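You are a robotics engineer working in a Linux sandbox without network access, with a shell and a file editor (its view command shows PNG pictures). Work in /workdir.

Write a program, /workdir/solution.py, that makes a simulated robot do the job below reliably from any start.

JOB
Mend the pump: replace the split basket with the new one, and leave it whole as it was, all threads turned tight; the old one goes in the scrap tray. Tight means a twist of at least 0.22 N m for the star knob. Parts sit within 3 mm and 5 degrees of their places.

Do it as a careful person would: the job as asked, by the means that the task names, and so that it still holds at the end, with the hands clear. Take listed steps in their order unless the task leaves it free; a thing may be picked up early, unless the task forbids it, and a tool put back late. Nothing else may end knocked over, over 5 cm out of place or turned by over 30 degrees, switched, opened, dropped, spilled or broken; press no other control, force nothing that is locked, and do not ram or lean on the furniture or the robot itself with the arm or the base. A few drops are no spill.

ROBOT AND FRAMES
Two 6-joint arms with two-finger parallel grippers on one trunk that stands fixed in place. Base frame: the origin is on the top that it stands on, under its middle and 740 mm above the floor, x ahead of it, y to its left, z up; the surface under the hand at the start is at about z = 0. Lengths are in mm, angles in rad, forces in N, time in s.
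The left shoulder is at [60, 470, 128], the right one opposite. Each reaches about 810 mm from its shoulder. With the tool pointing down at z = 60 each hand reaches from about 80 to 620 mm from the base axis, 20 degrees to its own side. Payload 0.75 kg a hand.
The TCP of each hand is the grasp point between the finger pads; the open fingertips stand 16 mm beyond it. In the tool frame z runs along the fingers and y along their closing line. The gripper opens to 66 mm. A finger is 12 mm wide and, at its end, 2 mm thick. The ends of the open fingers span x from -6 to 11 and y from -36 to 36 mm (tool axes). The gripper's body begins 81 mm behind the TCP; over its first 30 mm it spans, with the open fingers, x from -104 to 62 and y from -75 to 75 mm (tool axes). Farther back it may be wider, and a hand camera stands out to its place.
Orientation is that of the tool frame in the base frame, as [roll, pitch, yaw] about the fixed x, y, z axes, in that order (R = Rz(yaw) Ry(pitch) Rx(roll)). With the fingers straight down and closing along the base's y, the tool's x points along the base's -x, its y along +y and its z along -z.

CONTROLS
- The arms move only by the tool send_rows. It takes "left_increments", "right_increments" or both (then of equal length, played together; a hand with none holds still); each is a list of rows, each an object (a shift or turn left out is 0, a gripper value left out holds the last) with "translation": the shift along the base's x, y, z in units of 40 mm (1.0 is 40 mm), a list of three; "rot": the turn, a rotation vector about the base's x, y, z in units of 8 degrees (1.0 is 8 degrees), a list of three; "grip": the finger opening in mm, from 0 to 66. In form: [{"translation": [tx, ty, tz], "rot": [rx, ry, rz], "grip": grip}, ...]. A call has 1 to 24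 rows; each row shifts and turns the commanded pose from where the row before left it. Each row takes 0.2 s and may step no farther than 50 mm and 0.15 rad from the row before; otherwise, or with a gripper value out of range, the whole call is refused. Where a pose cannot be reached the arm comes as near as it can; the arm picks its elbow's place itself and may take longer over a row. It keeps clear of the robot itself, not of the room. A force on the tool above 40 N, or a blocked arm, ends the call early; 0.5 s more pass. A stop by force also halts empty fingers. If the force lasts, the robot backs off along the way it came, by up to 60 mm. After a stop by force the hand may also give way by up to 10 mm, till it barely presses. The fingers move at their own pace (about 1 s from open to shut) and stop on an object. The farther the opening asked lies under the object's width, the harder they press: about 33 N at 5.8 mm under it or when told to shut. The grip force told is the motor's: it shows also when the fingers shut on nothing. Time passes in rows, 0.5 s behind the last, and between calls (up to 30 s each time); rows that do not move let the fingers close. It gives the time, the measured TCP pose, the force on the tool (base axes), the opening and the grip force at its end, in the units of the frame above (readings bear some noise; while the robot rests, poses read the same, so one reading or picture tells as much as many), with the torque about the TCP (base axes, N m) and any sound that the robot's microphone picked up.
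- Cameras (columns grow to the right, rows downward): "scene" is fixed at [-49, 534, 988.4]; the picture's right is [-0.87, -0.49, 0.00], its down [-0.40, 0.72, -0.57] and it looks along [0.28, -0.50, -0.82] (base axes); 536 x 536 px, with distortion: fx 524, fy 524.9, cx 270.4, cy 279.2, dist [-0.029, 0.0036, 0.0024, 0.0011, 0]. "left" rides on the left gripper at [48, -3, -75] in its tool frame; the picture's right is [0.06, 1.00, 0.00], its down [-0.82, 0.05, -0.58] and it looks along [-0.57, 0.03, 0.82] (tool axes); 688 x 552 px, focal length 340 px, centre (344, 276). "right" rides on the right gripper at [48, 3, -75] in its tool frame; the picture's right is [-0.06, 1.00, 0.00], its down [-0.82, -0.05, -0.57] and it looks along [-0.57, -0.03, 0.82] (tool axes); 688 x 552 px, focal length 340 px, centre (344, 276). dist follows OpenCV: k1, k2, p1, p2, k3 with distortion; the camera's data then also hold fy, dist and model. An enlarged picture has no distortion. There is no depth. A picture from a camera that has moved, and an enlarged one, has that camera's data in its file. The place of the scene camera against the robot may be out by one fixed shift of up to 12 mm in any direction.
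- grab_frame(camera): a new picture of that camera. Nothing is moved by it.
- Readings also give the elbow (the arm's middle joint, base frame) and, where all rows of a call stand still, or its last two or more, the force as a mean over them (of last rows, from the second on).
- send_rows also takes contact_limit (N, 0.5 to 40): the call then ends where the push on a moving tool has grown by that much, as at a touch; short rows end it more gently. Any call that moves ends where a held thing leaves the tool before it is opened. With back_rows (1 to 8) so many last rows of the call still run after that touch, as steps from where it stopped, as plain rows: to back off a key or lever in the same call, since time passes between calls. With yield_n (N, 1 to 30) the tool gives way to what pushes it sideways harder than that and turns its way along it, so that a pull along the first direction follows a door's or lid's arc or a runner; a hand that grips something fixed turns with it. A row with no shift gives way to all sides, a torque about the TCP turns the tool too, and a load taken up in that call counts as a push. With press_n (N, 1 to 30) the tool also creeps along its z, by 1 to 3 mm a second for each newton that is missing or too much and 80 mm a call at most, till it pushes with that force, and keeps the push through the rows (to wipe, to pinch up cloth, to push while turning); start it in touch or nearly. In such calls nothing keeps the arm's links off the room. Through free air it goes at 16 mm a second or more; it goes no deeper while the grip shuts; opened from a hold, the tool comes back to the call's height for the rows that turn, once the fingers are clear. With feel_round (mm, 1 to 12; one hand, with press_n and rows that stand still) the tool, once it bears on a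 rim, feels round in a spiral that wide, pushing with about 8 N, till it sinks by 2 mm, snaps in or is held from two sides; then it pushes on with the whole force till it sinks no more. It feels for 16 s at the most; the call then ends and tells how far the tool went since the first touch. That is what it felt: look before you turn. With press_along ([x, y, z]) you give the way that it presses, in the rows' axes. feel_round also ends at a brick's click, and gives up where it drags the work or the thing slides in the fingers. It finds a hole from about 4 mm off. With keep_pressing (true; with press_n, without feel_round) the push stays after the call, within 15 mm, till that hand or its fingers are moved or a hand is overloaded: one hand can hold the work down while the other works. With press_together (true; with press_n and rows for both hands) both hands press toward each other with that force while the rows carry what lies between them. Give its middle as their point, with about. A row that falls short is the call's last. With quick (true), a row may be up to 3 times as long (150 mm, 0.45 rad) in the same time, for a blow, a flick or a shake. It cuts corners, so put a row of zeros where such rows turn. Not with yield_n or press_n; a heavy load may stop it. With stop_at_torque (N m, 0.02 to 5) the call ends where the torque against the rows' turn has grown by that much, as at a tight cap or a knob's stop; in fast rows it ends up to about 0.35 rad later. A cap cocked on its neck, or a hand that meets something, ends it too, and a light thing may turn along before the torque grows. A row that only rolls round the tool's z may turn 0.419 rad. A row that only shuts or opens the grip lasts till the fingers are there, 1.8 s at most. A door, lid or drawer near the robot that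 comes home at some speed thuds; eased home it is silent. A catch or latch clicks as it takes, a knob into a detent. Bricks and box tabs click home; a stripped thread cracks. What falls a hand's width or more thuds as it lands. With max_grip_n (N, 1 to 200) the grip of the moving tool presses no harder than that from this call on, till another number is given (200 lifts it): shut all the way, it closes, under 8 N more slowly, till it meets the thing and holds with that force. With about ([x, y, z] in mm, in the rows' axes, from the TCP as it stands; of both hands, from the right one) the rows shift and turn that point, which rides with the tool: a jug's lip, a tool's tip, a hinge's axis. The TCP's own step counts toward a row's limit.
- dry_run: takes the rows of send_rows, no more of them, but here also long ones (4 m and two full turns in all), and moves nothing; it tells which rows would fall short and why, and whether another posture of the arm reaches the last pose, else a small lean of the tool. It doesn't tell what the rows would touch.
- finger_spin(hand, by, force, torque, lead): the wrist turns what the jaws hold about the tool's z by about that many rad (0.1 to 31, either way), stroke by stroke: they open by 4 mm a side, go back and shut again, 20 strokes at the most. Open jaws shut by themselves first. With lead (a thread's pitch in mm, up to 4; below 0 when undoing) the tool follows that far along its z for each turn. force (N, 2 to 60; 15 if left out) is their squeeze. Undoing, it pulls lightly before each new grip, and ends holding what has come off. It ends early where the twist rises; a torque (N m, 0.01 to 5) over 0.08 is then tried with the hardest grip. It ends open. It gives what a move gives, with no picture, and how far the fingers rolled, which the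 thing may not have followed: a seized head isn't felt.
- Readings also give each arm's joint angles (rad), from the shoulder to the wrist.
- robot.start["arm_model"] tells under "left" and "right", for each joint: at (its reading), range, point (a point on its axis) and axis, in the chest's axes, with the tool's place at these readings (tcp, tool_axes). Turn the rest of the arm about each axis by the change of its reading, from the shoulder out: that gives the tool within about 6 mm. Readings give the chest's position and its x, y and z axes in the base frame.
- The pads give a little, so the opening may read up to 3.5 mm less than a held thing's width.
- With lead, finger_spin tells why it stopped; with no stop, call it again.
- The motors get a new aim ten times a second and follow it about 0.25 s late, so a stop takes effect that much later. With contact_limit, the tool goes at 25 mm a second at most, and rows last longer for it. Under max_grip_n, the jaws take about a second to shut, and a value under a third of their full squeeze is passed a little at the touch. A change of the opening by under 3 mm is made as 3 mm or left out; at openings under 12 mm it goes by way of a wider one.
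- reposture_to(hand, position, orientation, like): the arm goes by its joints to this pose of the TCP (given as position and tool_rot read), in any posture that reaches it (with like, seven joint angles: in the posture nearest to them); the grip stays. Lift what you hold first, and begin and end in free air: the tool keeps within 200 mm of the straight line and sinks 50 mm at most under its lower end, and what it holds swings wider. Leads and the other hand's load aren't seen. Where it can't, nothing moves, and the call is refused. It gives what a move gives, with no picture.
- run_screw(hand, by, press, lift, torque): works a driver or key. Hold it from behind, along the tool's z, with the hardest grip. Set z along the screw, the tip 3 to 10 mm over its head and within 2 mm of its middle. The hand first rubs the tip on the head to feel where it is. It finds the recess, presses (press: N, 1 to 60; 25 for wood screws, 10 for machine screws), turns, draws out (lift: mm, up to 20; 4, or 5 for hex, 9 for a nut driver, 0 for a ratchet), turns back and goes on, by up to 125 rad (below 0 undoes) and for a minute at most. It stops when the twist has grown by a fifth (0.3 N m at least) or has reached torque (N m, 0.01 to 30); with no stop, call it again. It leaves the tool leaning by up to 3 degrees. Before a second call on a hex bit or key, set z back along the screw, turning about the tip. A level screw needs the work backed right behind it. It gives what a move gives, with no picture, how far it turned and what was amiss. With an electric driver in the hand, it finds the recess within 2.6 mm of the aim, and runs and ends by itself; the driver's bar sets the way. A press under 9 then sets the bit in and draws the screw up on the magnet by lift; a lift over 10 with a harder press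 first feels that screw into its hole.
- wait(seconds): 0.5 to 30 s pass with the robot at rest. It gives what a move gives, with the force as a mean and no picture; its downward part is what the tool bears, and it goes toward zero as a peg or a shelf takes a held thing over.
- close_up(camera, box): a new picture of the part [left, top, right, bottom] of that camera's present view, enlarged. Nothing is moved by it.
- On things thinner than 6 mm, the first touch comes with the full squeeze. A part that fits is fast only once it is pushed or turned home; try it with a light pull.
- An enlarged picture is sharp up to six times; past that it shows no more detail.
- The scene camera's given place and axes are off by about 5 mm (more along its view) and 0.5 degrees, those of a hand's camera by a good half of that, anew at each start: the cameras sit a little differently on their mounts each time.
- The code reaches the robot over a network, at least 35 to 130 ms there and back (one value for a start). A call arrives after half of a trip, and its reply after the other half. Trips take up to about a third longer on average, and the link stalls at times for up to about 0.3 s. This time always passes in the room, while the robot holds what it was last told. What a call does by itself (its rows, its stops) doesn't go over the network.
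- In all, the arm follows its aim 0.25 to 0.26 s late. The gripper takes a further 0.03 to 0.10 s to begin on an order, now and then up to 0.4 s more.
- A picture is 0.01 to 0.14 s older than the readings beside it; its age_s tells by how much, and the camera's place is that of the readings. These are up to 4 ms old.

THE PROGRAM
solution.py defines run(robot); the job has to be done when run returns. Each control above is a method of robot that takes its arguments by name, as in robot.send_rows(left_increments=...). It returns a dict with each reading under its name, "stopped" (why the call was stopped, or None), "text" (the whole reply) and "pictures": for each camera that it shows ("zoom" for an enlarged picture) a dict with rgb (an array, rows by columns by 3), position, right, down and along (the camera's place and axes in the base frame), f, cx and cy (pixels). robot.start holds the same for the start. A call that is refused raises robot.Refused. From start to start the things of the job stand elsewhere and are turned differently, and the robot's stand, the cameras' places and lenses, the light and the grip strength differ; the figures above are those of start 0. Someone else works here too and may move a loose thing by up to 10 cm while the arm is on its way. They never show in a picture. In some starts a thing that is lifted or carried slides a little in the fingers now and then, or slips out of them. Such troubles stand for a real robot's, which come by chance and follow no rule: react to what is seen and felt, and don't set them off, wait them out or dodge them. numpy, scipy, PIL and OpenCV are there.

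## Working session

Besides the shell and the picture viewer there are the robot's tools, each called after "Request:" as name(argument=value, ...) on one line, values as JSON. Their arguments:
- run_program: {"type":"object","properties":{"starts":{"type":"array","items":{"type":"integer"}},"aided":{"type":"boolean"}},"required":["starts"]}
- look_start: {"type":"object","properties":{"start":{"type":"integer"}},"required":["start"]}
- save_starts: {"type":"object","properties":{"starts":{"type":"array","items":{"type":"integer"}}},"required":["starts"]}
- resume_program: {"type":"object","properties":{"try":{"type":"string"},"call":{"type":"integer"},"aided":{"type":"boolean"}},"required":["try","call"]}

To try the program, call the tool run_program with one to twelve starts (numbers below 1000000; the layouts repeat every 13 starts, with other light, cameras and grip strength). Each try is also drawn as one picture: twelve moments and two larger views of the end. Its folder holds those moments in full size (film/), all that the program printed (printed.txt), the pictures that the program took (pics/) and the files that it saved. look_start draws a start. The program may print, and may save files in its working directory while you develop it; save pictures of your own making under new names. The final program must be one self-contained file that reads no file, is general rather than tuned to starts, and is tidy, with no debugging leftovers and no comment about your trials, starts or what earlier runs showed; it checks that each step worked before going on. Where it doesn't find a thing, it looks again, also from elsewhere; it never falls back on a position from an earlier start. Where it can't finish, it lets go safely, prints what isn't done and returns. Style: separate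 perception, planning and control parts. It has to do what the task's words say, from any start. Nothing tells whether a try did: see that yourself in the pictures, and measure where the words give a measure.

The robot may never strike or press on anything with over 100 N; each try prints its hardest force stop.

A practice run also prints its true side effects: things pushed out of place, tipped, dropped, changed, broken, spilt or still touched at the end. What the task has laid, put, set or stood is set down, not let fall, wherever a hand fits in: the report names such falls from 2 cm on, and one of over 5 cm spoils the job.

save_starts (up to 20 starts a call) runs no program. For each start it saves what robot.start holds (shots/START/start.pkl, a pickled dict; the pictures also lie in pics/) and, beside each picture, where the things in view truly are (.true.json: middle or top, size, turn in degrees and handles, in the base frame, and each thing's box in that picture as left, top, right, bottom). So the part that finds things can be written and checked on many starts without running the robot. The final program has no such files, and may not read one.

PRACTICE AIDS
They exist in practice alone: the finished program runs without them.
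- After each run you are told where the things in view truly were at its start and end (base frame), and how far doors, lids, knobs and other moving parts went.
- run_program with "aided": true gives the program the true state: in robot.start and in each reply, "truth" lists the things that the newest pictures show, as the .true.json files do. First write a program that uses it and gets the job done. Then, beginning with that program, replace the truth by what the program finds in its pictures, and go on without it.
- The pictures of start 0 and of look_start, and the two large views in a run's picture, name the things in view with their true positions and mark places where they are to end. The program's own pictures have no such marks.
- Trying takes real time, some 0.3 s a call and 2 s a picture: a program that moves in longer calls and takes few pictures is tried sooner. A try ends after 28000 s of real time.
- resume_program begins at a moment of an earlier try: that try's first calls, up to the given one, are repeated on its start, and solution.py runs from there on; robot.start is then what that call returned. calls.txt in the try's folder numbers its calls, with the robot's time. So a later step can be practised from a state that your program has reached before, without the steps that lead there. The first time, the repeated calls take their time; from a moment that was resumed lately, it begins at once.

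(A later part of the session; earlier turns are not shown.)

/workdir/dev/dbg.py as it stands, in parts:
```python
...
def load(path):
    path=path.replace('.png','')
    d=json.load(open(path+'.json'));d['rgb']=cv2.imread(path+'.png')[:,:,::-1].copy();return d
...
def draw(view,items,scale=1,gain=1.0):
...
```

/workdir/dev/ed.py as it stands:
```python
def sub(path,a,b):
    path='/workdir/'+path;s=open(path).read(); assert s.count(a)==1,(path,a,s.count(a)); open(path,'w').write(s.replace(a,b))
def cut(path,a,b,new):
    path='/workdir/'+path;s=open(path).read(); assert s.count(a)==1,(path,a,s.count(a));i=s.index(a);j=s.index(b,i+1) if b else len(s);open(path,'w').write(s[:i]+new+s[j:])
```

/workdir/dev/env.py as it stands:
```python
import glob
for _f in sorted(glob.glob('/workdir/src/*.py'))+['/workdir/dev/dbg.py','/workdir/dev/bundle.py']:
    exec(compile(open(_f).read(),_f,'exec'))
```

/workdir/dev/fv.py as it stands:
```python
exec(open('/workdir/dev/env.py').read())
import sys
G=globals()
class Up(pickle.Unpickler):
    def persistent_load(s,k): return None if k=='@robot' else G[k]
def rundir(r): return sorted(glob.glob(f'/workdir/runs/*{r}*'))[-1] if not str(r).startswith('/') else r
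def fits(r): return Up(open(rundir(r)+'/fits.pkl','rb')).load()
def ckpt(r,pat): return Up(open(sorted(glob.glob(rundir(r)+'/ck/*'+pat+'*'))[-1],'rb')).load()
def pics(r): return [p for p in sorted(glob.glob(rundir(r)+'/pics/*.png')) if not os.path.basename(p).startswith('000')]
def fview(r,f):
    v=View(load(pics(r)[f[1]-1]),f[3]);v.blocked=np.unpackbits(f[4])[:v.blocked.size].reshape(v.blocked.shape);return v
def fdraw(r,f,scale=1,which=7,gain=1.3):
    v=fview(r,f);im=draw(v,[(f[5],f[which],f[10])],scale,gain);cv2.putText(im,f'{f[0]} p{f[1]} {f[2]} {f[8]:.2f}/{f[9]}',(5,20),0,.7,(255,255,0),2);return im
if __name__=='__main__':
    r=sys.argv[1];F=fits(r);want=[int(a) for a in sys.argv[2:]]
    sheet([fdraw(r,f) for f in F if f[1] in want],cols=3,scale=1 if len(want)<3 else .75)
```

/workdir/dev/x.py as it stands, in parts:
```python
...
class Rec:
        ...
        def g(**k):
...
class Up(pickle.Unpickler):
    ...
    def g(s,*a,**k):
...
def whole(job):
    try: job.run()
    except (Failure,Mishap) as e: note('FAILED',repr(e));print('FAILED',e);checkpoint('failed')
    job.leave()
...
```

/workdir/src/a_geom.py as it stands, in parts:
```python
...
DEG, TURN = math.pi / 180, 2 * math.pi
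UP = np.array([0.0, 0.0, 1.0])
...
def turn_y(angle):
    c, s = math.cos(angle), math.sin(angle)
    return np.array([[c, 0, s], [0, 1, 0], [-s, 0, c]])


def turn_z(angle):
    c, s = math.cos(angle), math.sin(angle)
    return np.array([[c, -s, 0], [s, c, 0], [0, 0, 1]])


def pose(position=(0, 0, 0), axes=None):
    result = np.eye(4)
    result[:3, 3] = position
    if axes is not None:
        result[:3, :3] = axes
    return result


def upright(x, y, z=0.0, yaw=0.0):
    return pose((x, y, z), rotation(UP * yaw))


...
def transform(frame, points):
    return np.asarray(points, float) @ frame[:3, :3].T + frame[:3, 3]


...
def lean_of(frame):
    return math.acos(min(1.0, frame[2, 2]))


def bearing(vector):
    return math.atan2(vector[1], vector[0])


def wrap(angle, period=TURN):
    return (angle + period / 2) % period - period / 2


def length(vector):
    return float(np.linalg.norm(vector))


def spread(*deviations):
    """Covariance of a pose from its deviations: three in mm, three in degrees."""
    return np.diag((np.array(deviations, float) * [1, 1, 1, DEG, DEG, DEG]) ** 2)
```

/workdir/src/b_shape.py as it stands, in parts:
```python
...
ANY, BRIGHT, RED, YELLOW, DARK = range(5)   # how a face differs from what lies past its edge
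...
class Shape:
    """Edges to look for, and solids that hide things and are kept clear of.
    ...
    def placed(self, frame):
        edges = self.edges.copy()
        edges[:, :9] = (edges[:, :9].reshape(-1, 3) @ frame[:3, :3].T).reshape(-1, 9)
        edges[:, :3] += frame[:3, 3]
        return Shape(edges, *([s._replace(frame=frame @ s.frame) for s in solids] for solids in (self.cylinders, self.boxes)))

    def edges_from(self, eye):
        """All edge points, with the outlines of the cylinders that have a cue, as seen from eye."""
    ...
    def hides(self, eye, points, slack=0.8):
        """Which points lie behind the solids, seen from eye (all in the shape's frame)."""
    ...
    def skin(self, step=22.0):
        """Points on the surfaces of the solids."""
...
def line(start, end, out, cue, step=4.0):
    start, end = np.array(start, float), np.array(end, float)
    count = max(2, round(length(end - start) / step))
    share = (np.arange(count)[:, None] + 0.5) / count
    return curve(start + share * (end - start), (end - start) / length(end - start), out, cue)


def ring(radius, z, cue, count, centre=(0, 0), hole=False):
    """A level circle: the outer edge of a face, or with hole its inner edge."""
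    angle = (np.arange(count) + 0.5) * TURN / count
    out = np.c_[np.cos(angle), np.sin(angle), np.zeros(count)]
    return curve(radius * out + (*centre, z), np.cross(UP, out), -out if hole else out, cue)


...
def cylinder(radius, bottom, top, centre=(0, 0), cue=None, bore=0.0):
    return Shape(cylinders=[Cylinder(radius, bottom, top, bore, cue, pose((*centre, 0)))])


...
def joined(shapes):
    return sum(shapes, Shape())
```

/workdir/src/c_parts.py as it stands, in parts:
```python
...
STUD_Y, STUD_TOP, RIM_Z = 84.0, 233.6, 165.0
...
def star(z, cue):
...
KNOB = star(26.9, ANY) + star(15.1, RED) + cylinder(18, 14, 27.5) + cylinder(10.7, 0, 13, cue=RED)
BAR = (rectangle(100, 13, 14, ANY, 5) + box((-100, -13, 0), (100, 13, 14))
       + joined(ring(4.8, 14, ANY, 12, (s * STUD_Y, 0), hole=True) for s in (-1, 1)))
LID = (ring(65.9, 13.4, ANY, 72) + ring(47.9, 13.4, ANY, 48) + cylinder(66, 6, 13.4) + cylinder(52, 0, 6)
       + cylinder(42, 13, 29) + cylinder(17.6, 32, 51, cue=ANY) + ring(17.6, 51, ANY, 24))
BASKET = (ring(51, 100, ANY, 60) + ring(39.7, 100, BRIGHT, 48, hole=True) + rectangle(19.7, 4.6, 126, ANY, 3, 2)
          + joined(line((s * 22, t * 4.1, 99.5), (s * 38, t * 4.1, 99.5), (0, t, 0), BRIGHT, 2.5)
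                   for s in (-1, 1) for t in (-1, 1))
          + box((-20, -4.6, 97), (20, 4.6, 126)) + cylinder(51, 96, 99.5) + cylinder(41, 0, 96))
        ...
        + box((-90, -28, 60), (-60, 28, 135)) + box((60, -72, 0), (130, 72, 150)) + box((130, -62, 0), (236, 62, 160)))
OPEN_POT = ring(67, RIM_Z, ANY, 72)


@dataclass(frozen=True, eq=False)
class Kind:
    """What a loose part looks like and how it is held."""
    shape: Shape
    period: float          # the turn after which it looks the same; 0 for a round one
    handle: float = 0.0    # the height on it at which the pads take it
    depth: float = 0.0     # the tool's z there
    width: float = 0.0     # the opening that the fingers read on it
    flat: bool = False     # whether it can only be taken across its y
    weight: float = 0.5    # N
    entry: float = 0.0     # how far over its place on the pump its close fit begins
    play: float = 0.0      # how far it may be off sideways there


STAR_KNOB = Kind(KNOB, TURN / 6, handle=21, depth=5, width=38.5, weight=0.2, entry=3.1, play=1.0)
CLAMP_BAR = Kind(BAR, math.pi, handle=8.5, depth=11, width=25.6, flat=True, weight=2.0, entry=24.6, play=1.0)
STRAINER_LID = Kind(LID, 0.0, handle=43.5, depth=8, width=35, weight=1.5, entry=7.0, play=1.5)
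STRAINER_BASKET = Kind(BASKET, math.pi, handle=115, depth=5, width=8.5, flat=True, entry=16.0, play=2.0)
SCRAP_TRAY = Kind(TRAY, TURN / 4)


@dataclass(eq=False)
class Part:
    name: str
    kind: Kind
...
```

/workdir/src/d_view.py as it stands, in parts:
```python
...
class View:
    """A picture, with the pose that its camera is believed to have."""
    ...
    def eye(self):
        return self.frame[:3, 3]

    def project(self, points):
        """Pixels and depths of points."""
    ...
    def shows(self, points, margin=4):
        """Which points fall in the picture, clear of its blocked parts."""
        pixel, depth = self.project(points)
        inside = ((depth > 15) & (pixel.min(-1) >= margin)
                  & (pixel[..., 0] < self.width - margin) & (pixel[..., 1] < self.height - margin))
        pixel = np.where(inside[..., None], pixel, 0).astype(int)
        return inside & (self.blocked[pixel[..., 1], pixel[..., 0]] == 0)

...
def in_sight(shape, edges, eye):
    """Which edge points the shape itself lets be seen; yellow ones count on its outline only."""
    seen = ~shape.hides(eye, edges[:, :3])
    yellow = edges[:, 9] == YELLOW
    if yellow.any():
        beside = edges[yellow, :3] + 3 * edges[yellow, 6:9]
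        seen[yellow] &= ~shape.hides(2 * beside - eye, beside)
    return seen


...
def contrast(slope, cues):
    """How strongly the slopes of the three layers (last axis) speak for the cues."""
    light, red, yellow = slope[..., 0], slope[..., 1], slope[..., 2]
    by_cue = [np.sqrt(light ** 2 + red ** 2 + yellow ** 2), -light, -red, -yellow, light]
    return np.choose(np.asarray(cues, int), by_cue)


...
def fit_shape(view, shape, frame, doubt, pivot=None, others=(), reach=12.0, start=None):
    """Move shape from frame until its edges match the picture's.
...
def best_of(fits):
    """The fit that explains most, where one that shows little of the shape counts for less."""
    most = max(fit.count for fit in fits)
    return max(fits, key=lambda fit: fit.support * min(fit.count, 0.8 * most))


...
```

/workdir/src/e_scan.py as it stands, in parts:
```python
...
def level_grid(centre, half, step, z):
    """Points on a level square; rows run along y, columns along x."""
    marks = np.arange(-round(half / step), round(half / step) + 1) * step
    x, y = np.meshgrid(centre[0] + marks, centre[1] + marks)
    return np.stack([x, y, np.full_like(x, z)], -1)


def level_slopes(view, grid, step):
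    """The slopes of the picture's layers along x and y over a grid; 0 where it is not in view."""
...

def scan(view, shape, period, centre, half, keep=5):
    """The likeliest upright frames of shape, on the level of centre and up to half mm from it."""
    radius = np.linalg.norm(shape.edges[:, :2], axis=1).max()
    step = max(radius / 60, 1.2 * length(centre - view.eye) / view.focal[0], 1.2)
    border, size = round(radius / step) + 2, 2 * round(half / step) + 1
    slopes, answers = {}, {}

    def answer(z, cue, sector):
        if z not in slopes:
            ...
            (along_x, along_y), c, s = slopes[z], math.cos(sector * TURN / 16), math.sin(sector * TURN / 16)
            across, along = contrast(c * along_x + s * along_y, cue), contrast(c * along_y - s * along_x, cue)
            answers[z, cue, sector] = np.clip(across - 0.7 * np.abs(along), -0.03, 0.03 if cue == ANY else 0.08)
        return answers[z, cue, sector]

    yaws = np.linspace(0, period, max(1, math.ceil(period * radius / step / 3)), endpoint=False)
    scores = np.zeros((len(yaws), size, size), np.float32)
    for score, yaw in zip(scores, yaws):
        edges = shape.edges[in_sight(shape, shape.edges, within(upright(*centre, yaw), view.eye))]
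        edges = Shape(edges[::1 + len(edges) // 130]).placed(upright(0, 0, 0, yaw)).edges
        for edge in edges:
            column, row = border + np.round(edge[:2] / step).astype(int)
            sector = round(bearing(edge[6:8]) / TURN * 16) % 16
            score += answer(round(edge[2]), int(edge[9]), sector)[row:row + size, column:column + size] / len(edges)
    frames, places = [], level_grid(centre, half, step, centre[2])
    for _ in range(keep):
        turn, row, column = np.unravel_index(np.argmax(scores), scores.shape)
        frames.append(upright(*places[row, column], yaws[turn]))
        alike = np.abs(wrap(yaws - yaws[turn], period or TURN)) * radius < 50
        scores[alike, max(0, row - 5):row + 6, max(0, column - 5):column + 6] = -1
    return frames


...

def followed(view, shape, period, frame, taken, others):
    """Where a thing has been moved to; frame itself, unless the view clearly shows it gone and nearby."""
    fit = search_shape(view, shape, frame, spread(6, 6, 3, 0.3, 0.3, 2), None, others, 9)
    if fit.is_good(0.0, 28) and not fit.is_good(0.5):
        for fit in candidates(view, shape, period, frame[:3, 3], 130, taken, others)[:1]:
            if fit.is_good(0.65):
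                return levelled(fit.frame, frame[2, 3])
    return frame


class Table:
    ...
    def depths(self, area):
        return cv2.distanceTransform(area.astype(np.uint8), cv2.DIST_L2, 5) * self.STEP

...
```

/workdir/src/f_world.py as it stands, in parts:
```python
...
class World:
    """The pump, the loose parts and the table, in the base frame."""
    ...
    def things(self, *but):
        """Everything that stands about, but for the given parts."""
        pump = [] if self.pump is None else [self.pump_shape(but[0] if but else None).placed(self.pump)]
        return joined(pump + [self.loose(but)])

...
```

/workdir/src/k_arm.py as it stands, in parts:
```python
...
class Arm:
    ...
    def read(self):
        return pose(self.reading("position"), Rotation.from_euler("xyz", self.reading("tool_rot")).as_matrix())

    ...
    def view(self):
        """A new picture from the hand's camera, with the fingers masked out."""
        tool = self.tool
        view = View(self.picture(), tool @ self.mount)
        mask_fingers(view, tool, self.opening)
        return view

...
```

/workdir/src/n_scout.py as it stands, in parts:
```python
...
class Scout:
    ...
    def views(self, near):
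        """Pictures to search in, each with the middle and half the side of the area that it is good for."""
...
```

```bash
cd /workdir; cat dev/dbg.py | head -60; grep -h LANDED runs/028*/notes.txt | sed 's/trail.*pump \[[^]]*\]//' | cut -c1-110; cat > dev/dv.py <<'E'
exec(open('/workdir/dev/fv.py').read().split("if __name__")[0])
def dviews(pat='028'):
    out=[]
    for f in sorted(glob.glob(f'/workdir/runs/{pat}*/views.pkl')):
        for d in pickle.load(open(f,'rb')): d['run']=f.split('start')[1].split('/')[0];out.append(d)
    return out
def mkview(d):
    rgb=cv2.imdecode(d['png'],1)
    v=View(dict(rgb=rgb,f=d['focal'][0],fy=d['focal'][1],cx=d['centre'][0]+.5,cy=d['centre'][1]+.5,dist=d['dist']),d['frame'].copy())
    v.blocked=np.unpackbits(d['blocked'])[:v.blocked.size].reshape(v.blocked.shape);return v
def mkworld(d):
    W=World();W.pump=d['pump']
    for p,(m,f) in zip(W.parts,d['parts']): p.mount,p.frame=m,f
    W.table.bare=np.unpackbits(d['bare'])[:W.table.bare.size].reshape(W.table.bare.shape)>0;W.table.depth=W.table.depths(W.table.bare)
    part=W.parts[d['index']];part.trail=d['trail'];return W,part
def crop(v,im,c,r,size=300):
    p,depth=v.project(np.array(c,float));k=im.shape[0]/v.height;h=r*v.focal[0]/depth*k;s=size/2/h
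    return cv2.warpAffine(im,np.array([[s,0,size/2-s*(p[0]+.5)*k],[0,s,size/2-s*(p[1]+.5)*k]]),(size,size),flags=cv2.INTER_AREA if s<1 else cv2.INTER_CUBIC)
def grid(ims,cols,path='/tmp/m.png'):
    ims=ims+[np.zeros_like(ims[0])]*(-len(ims)%cols)
    cv2.imwrite(path,np.vstack([np.hstack(ims[i:i+cols]) for i in range(0,len(ims),cols)])[...,::-1])
E
cat > /tmp/v1.py <<'E'
exec(open('/workdir/dev/dv.py').read())
ims=[]
for d in dviews():
    t=d['truth']
    if t and 'basket' in d['name'] and t['tilt']>30 and d['tag'] in('scene','280','200'):
        v=mkview(d);im=crop(v,(255*(v.rgb/255)**.7).astype(np.uint8),t['centre'],100,270);cv2.putText(im,d['run']+' '+d['tag'],(3,14),0,.5,(255,255,0),1);ims.append(im)
grid(ims,6)
E
python3 /tmp/v1.py
```

```text
import json,pickle,glob,os,cv2,numpy as np
np.set_printoptions(precision=2,suppress=True,linewidth=200)
def load(path):
    path=path.replace('.png','')
    d=json.load(open(path+'.json'));d['rgb']=cv2.imread(path+'.png')[:,:,::-1].copy();return d
COL=[(255,255,0),(0,255,0),(0,255,255),(255,0,255),(0,128,255)]
def draw(view,items,scale=1,gain=1.0):
    im=cv2.resize(np.clip(view.rgb*gain,0,255).astype(np.uint8),None,fx=scale,fy=scale,interpolation=cv2.INTER_CUBIC)
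    for it in items:
        shape,frame=it[:2];others=it[2] if len(it)>2 else ()
        e=visible_edges(view,shape,frame,others)
        if not len(e):continue
        px,n=edge_pixels(view,e,frame)
        for p,c in zip(px,e[:,9]):
            q=(p+.5)*scale-.5
            cv2.circle(im,(int(round(q[0]*16)),int(round(q[1]*16))),12,COL[int(c)],-1,cv2.LINE_AA,4)
    return im
def sheet(ims,path='/tmp/a.png',cols=3,scale=1.0):
    if scale!=1: ims=[cv2.resize(i,None,fx=scale,fy=scale,interpolation=cv2.INTER_AREA) for i in ims]
    h=max(i.shape[0] for i in ims);w=max(i.shape[1] for i in ims);cols=min(cols,len(ims))
    W=np.zeros((h*((len(ims)+cols-1)//cols),w*cols,3),np.uint8)
    for j,i in enumerate(ims): W[(j//cols)*h:(j//cols)*h+i.shape[0],(j%cols)*w:(j%cols)*w+i.shape[1]]=i
    cv2.imwrite(path,W[:,:,::-1])
def truth(s,name=None):
    T=json.load(open(f'/workdir/shots/{s}/pics/000_scene.true.json'));T=T if isinstance(T,list) else T['things']
    if name is None: return T
    k=[t for t in T if t['name']==name][0];return upright(*k.get('centre',k.get('top'))[:2],0,k['yaw']*DEG)
with suppress(OSError): os.remove('/tmp/a.png')
 119  LANDED star knob  None
 183  LANDED star knob  None
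 212  LANDED clamp bar  None
 243  LANDED strainer lid  None
 276  LANDED split basket  None
 153  LANDED star knob  None
 207  LANDED star knob  None
 236  LANDED clamp bar  None
 264  LANDED strainer lid  None
 298  LANDED split basket  None
  78  LANDED new basket  ([257.0, -459.0, 46.0], -96.0, 82, [-28.0, 120.0])
 190  LANDED star knob  ([483.0, -132.0, 16.0], -21.0, 56, [-13.0, 46.0])
 246  LANDED star knob  ([238.0, -141.0, 182.0], -8.0, 45, [152.0, 212.0])
 274  LANDED clamp bar  ([228.0, -48.0, 228.0], 9.0, 11, [206.0, 251.0])
 131  LANDED star knob  ([735.0, -507.0, -723.0], -26.0, 59, [-749.0, -698.0])
 185  LANDED star knob  ([499.0, 327.0, 20.0], 0.0, 90, [-6.0, 47.0])
 214  LANDED clamp bar  ([188.0, -112.0, 187.0], 13.0, 90, [174.0, 200.0])
 243  LANDED strainer lid  ([238.0, -18.0, 210.0], -83.0, 42, [147.0, 274.0])
 277  LANDED split basket  ([181.0, 209.0, 46.0], -87.0, 82, [-15.0, 106.0])
  63  LANDED new basket  ([357.0, -446.0, 64.0], -58.0, 0, [0.0, 127.0])
 180  LANDED star knob  ([616.0, -333.0, 16.0], -53.0, 56, [-13.0, 46.0])
 231  LANDED star knob  ([-391.0, 92.0, -724.0], 4.0, 56, [-753.0, -694.0])
 262  LANDED clamp bar  ([184.0, 150.0, 7.0], 15.0, 0, [0.0, 14.0])
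 291  LANDED strainer lid  ([274.0, -26.0, 189.0], -84.0, 5, [156.0, 222.0])
  64  LANDED new basket  ([340.0, -349.0, 46.0], 43.0, 82, [-35.0, 126.0])
 118  LANDED star knob  None
 181  LANDED star knob  None
 210  LANDED clamp bar  None
 240  LANDED strainer lid  None
  62  LANDED new basket  ([422.0, -516.0, 64.0], -38.0, 0, [0.0, 127.0])
 121  LANDED star knob  None
 174  LANDED star knob  None
 203  LANDED clamp bar  None
 229  LANDED strainer lid  None
 107  LANDED star knob  ([274.0, 155.0, 186.0], -149.0, 0, [171.0, 200.0])
 172  LANDED star knob  ([325.0, 190.0, 17.0], -178.0, 61, [-15.0, 48.0])
 201  LANDED clamp bar  ([283.0, 268.0, 7.0], 151.0, 180, [0.0, 14.0])
 227  LANDED strainer lid  ([-171.0, 65.0, 31.0], -32.0, 141, [-47.0, 109.0])
 259  LANDED split basket  ([302.0, 103.0, 117.0], 49.0, 0, [53.0, 180.0])
```

View /tmp/m.png

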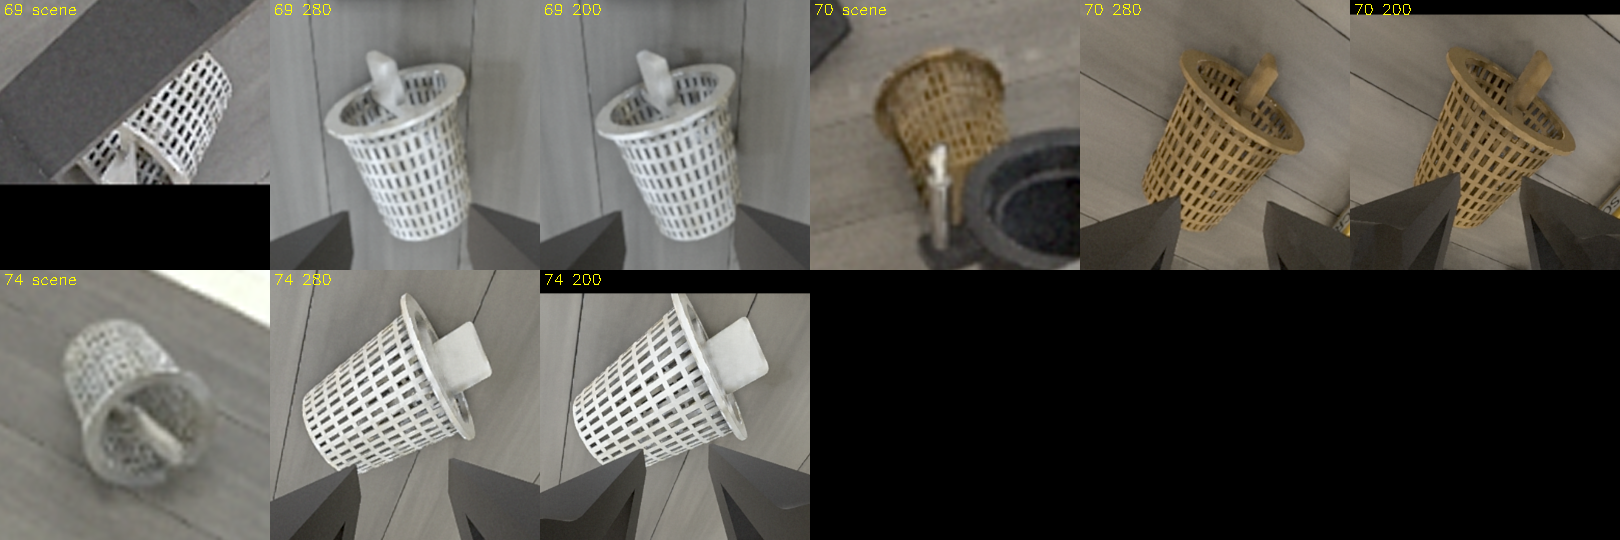

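```bash
cd /workdir; cat > /tmp/v1.py <<'E'
exec(open('/workdir/dev/dv.py').read())
ims=[]
for d in dviews():
    t=d['truth']
    if t and 'basket' not in d['name'] and t['centre'][2]>0 and (t['tilt']>3 or t['centre'][2]>100) and d['tag'] in('scene','280'):
        v=mkview(d);im=crop(v,(255*(v.rgb/255)**.7).astype(np.uint8),t['centre'],45 if 'knob' in d['name'] else 130,220);cv2.putText(im,d['run']+' '+d['tag']+' t%d'%t['tilt'],(3,14),0,.5,(255,255,0),1);ims.append(im)
grid(ims,8)
E
python3 /tmp/v1.py
```

```text
(no output)
```

View /tmp/m.png

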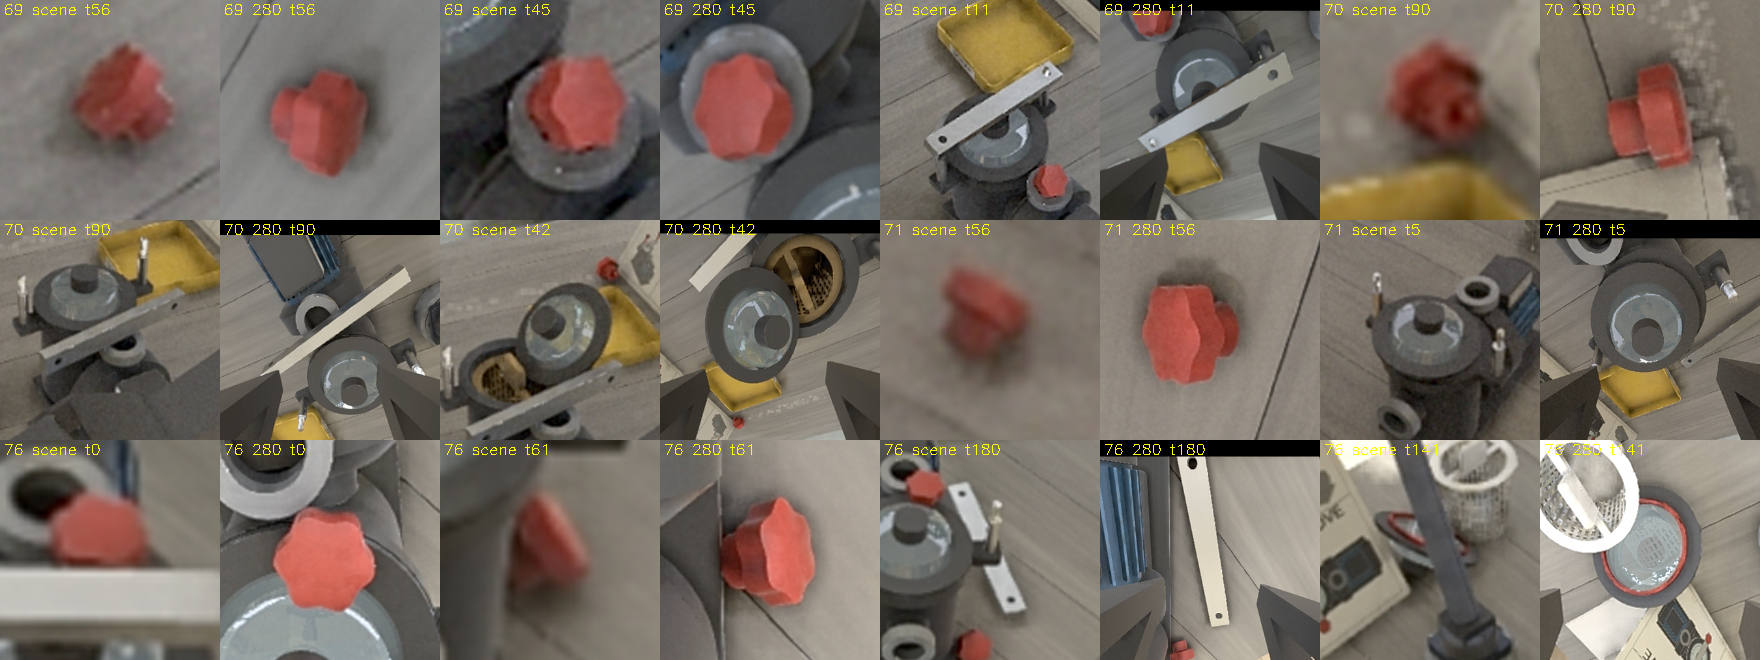

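```bash
cd /workdir; cat > /tmp/e4.py <<'E'
exec(open('/workdir/dev/ed.py').read())
sub('src/a_geom.py','return math.acos(min(1.0, frame[2, 2]))','return math.acos(np.clip(frame[2, 2], -1, 1))')
sub('src/d_view.py','''    """Which edge points the shape itself lets be seen; yellow ones count on its outline only."""
    seen = ~shape.hides(eye, edges[:, :3])
    yellow = edges[:, 9] == YELLOW
    if yellow.any():
        beside = edges[yellow, :3] + 3 * edges[yellow, 6:9]
        seen[yellow] &= ~shape.hides(2 * beside - eye, beside)
''','''    """Which edge points the shape itself lets be seen; coloured ones count on its outline only."""
    seen = ~shape.hides(eye, edges[:, :3])
    coloured = np.isin(edges[:, 9], (RED, YELLOW))
    if coloured.any():
        beside = edges[coloured, :3] + 3 * edges[coloured, 6:9]
        seen[coloured] &= ~shape.hides(2 * beside - eye, beside)
''')
sub('src/c_parts.py','''OPEN_POT = ring(67, RIM_Z, ANY, 72)
''','''OPEN_POT = ring(67, RIM_Z, ANY, 72)

# With the sides that show once a part has fallen over
WHOLE_KNOB = KNOB + star(26.9, RED) + ring(10.7, 0, RED, 30) + cylinder(18.5, 15, 27, cue=RED)
WHOLE_BASKET = (Shape(BASKET.edges, boxes=BASKET.boxes) + cylinder(51, 96, 99.5) + ring(51, 96, ANY, 60) + ring(33, 0, ANY, 48)
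                + joined(cylinder(33 + (z + 6) / 10, z, z + 12, cue=ANY) for z in range(0, 96, 12))
                + joined(line((s * 20, t * 4.6, 102), (s * 20, t * 4.6, 124), (s, t, 0), ANY, 2) for s in (-1, 1) for t in (-1, 1)))
''')
sub('src/c_parts.py','''    play: float = 0.0      # how far it may be off sideways there
''','''    play: float = 0.0      # how far it may be off sideways there
    whole: Shape = None    # what it looks like when it does not stand upright
    leans: tuple = ()      # the angles, in degrees, at which it may come to rest after a fall

    @property
    def middle(self):
        return UP * self.shape.edges[:, 2].max() / 2

    def resting(self, lean):
        """Its frame when it leans by so much on a level top, with its middle over the origin."""
        axes = turn_y(lean * DEG) @ turn_z(TURN / 4 * (self is STRAINER_BASKET))
        return pose(-(axes @ self.middle) * (1, 1, 0) - UP * (self.whole.skin(8) @ axes[2]).min(), axes)
''')
sub('src/c_parts.py','weight=0.2, entry=3.1, play=1.0)','weight=0.2, entry=3.1, play=1.0,\n                 whole=WHOLE_KNOB, leans=(0, 57, 90, 180))')
sub('src/c_parts.py','entry=24.6, play=1.0)','entry=24.6, play=1.0,\n                 whole=BAR, leans=(0, 12))')
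sub('src/c_parts.py','entry=7.0, play=1.5)','entry=7.0, play=1.5,\n                    whole=LID, leans=(0, 20, 40))')
sub('src/c_parts.py','entry=16.0, play=2.0)','entry=16.0, play=2.0,\n                       whole=WHOLE_BASKET, leans=(0, 62, 82))')
cut('src/e_scan.py','''        edges = shape.edges[in_sight(''','''    frames, places = [], level_grid''','''        for (x, y, z), normal, cue in zip(*flattened(shape, yaw, view.eye - centre)):
            column, row, sector = border + round(x / step), border + round(y / step), round(bearing(normal) / TURN * 16) % 16
            score += answer(round(z), int(cue), sector)[row:row + size, column:column + size]
            count += 1
''')
E
python3 /tmp/e4.py; python3 - <<'E'
exec(open('/workdir/dev/ed.py').read())
cut('src/e_scan.py','def scan(','    frames, places = [], level_grid','''def flattened(shape, yaw, eye):
    """The edge points that eye sees of a turned shape, slid along its rays onto a few levels, with their normals there and cues."""
    edges = shape.edges_from(eye @ turn_z(yaw))
    edges = edges[in_sight(shape, edges, eye @ turn_z(yaw))]
    edges = Shape(edges[::1 + len(edges) // 130]).placed(upright(0, 0, 0, yaw)).edges
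    rays = (edges[:, :3] - eye) / (edges[:, 2:3] - eye[2])
    points = edges[:, :3] - rays * wrap(edges[:, 2:3], 6)
    normals, outs = np.cross(edges[:, 3:6] - rays * edges[:, 5:6], UP), edges[:, 6:9] - rays * edges[:, 8:9]
    return points, normals * np.sign((normals * outs).sum(1))[:, None], edges[:, 9]


def scan(view, shape, period, centre, half, keep=5):
    """The likeliest upright frames of shape, on the level of centre and up to half mm from it."""
    radius = np.linalg.norm(shape.edges[:, :2], axis=1).max()
    step = max(radius / 60, 1.2 * length(centre - view.eye) / view.focal[0], 1.2)
    border, size = round((radius + 8) / step), 2 * round(half / step) + 1
    slopes, answers = {}, {}

    def answer(z, cue, sector):
        if z not in slopes:
            slopes[z] = level_slopes(view, level_grid(centre, (size // 2 + border) * step, step, centre[2] + z), step)
        if (z, cue, sector) not in answers:
            (along_x, along_y), c, s = slopes[z], math.cos(sector * TURN / 16), math.sin(sector * TURN / 16)
            across, along = contrast(c * along_x + s * along_y, cue), contrast(c * along_y - s * along_x, cue)
            answers[z, cue, sector] = np.clip(across - 0.7 * np.abs(along), -0.03, 0.03 if cue == ANY else 0.08)
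        return answers[z, cue, sector]

    yaws = np.linspace(0, period, max(1, math.ceil(period * radius / step / 3)), endpoint=False)
    scores = np.zeros((len(yaws), size, size), np.float32)
    for score, yaw in zip(scores, yaws):
        points, normals, cues = flattened(shape, yaw, view.eye - centre)
        for point, normal, cue in zip(points, normals, cues):
            column, row = np.clip(border + np.round(point[:2] / step).astype(int), 0, 2 * border)
            sector = round(bearing(normal) / TURN * 16) % 16
            score += answer(round(point[2]), int(cue), sector)[row:row + size, column:column + size] / len(points)
''')
sub('src/e_scan.py','def followed(','''def fit_freely(view, kind, frame, others, slack=5.0):
    """Fit a part that need not stand upright, is so many mm and degrees off, and may be turned any way about its own axis."""
    axis, pivot = np.r_[0, 0, 0, frame[:3, 2]], transform(frame, kind.middle)
    rolls = {STAR_KNOB: (0, -20, 20), STRAINER_BASKET: (0, -30, 30, -60, 60, 90)}.get(kind, (0,))
    doubt = spread(*[slack] * 6) + np.outer(axis, axis) * (15 * DEG * (len(rolls) > 1)) ** 2
    return best_of([fit_shape(view, kind.whole, frame @ upright(0, 0, 0, roll * DEG), doubt, pivot, others, 8) for roll in rolls])


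def fallen_candidates(view, kind, centre, half, others):
    """Fits of a part that has fallen onto the level of centre, up to half mm from it."""
    fits = []
    for lean in kind.leans:
        rest = kind.resting(lean)
        frames = scan(view, kind.whole.placed(rest), TURN if lean % 180 else kind.period, centre, half, 3)
        fits += [fit_freely(view, kind, frame @ rest, others) for frame in frames]
    return fits


def followed(''')
E
cat > /tmp/v2.py <<'E'
exec(open('/workdir/dev/dv.py').read())
import time
ims=[];name=sys.argv[1];tags=sys.argv[2].split(',')
for d in dviews():
    t=d['truth']
    if t and name in d['name'] and t['centre'][2]>0 and d['tag'] in tags:
        v=mkview(d);W,p=mkworld(d);k=p.kind;c=np.array(t['centre']);t0=time.time()
        if not v.shows(c,10): continue
        F=[f for z in (0,170) for f in fallen_candidates(v,k,np.r_[c[:2]+[20,-10],z],100,[(W.things(p),np.eye(4))])]
        F.sort(key=lambda f:-f.support*min(f.count,60));f=F[0]
        print(d['run'],d['name'],d['tag'],c,t['tilt'],'%.0fs'%(time.time()-t0),' | '.join('%.2f/%d l%.0f %s'%(g.support,g.count,lean_of(g.frame)/DEG,np.round(transform(g.frame,k.middle)-c).astype(int)) for g in F[:4]))
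        v.rgb=(255*(v.rgb/255)**.7).astype(np.uint8);im=crop(v,draw(v,[(k.whole,f.frame)],3),c,45 if 'knob' in name else 110,360);cv2.putText(im,d['run']+' '+d['tag'],(3,14),0,.5,(255,255,0),1);ims.append(im)
grid(ims,min(5,len(ims)))
E
python3 /tmp/v2.py basket 280,scene
```

```text
69 new basket 280 [ 257. -459.   46.] 82 10s 0.61/281 l80 [10  1 -1] | 0.55/285 l80 [14 -3 -8] | 0.53/277 l62 [ 9  3 16] | 0.50/236 l4 [-8 -3 12]
70 split basket scene [181. 209.  46.] 82 5s 0.81/151 l83 [ 5  0 -3] | 0.79/150 l84 [  1 -15   7] | 0.73/152 l64 [ -3 -36  18] | 0.68/140 l86 [-16 -19   3]
70 split basket 280 [181. 209.  46.] 82 11s 0.83/286 l82 [ 6 -3 -2] | 0.51/265 l83 [ 36 -19  -4] | 0.47/262 l62 [ 4 -6  7] | 0.46/239 l63 [  4 -37   8]
71 new basket scene [ 357. -446.   64.] 0 5s 0.90/277 l1 [ 6 -2  0] | 0.90/277 l1 [ 7 -3 -1] | 0.90/277 l1 [ 7 -3 -1] | 0.71/257 l65 [ 25 -27  -4]
71 new basket 280 [ 357. -446.   64.] 0 11s 0.91/211 l1 [ 3 -4  0] | 0.91/211 l1 [ 3 -4 -1] | 0.73/215 l2 [ 3 -5  0] | 0.45/236 l60 [33 13 -9]
74 new basket scene [ 340. -349.   46.] 82 5s 0.83/269 l79 [ 2 -3  0] | 0.71/176 l84 [-32  43  -3] | 0.64/220 l63 [-8 17 14] | 0.64/259 l5 [-43  53  15]
74 new basket 280 [ 340. -349.   46.] 82 11s 0.71/277 l81 [-6 -7  2] | 0.53/252 l63 [ 25 -17  11] | 0.52/249 l63 [17  3 10] | 0.49/261 l82 [46 -2 -4]
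75 new basket scene [ 422. -516.   64.] 0 6s 0.88/287 l1 [-2 16 -4] | 0.87/287 l1 [-2 16 -4] | 0.70/204 l88 [ 16  24 -19] | 0.70/207 l82 [  4  18 -18]
75 new basket 280 [ 422. -516.   64.] 0 11s 0.87/215 l1 [ 2 10  0] | 0.85/215 l1 [ 2 10  0] | 0.84/215 l1 [ 2 10  0] | 0.44/270 l83 [ 25  29 -19]
76 split basket scene [302. 103. 117.] 0 5s 0.98/93 l1 [-29  30 -54] | 0.98/93 l1 [-29  30 -54] | 0.63/115 l81 [  5 -40 -66] | 0.60/279 l83 [  8 -26  99]
76 split basket 280 [302. 103. 117.] 0 11s 0.57/69 l82 [ 81 -48 -70] | 0.56/209 l63 [ 13 -33 -56] | 0.54/91 l81 [ 29  13 -73] | 0.53/173 l7 [ 10 -25 -51]
```

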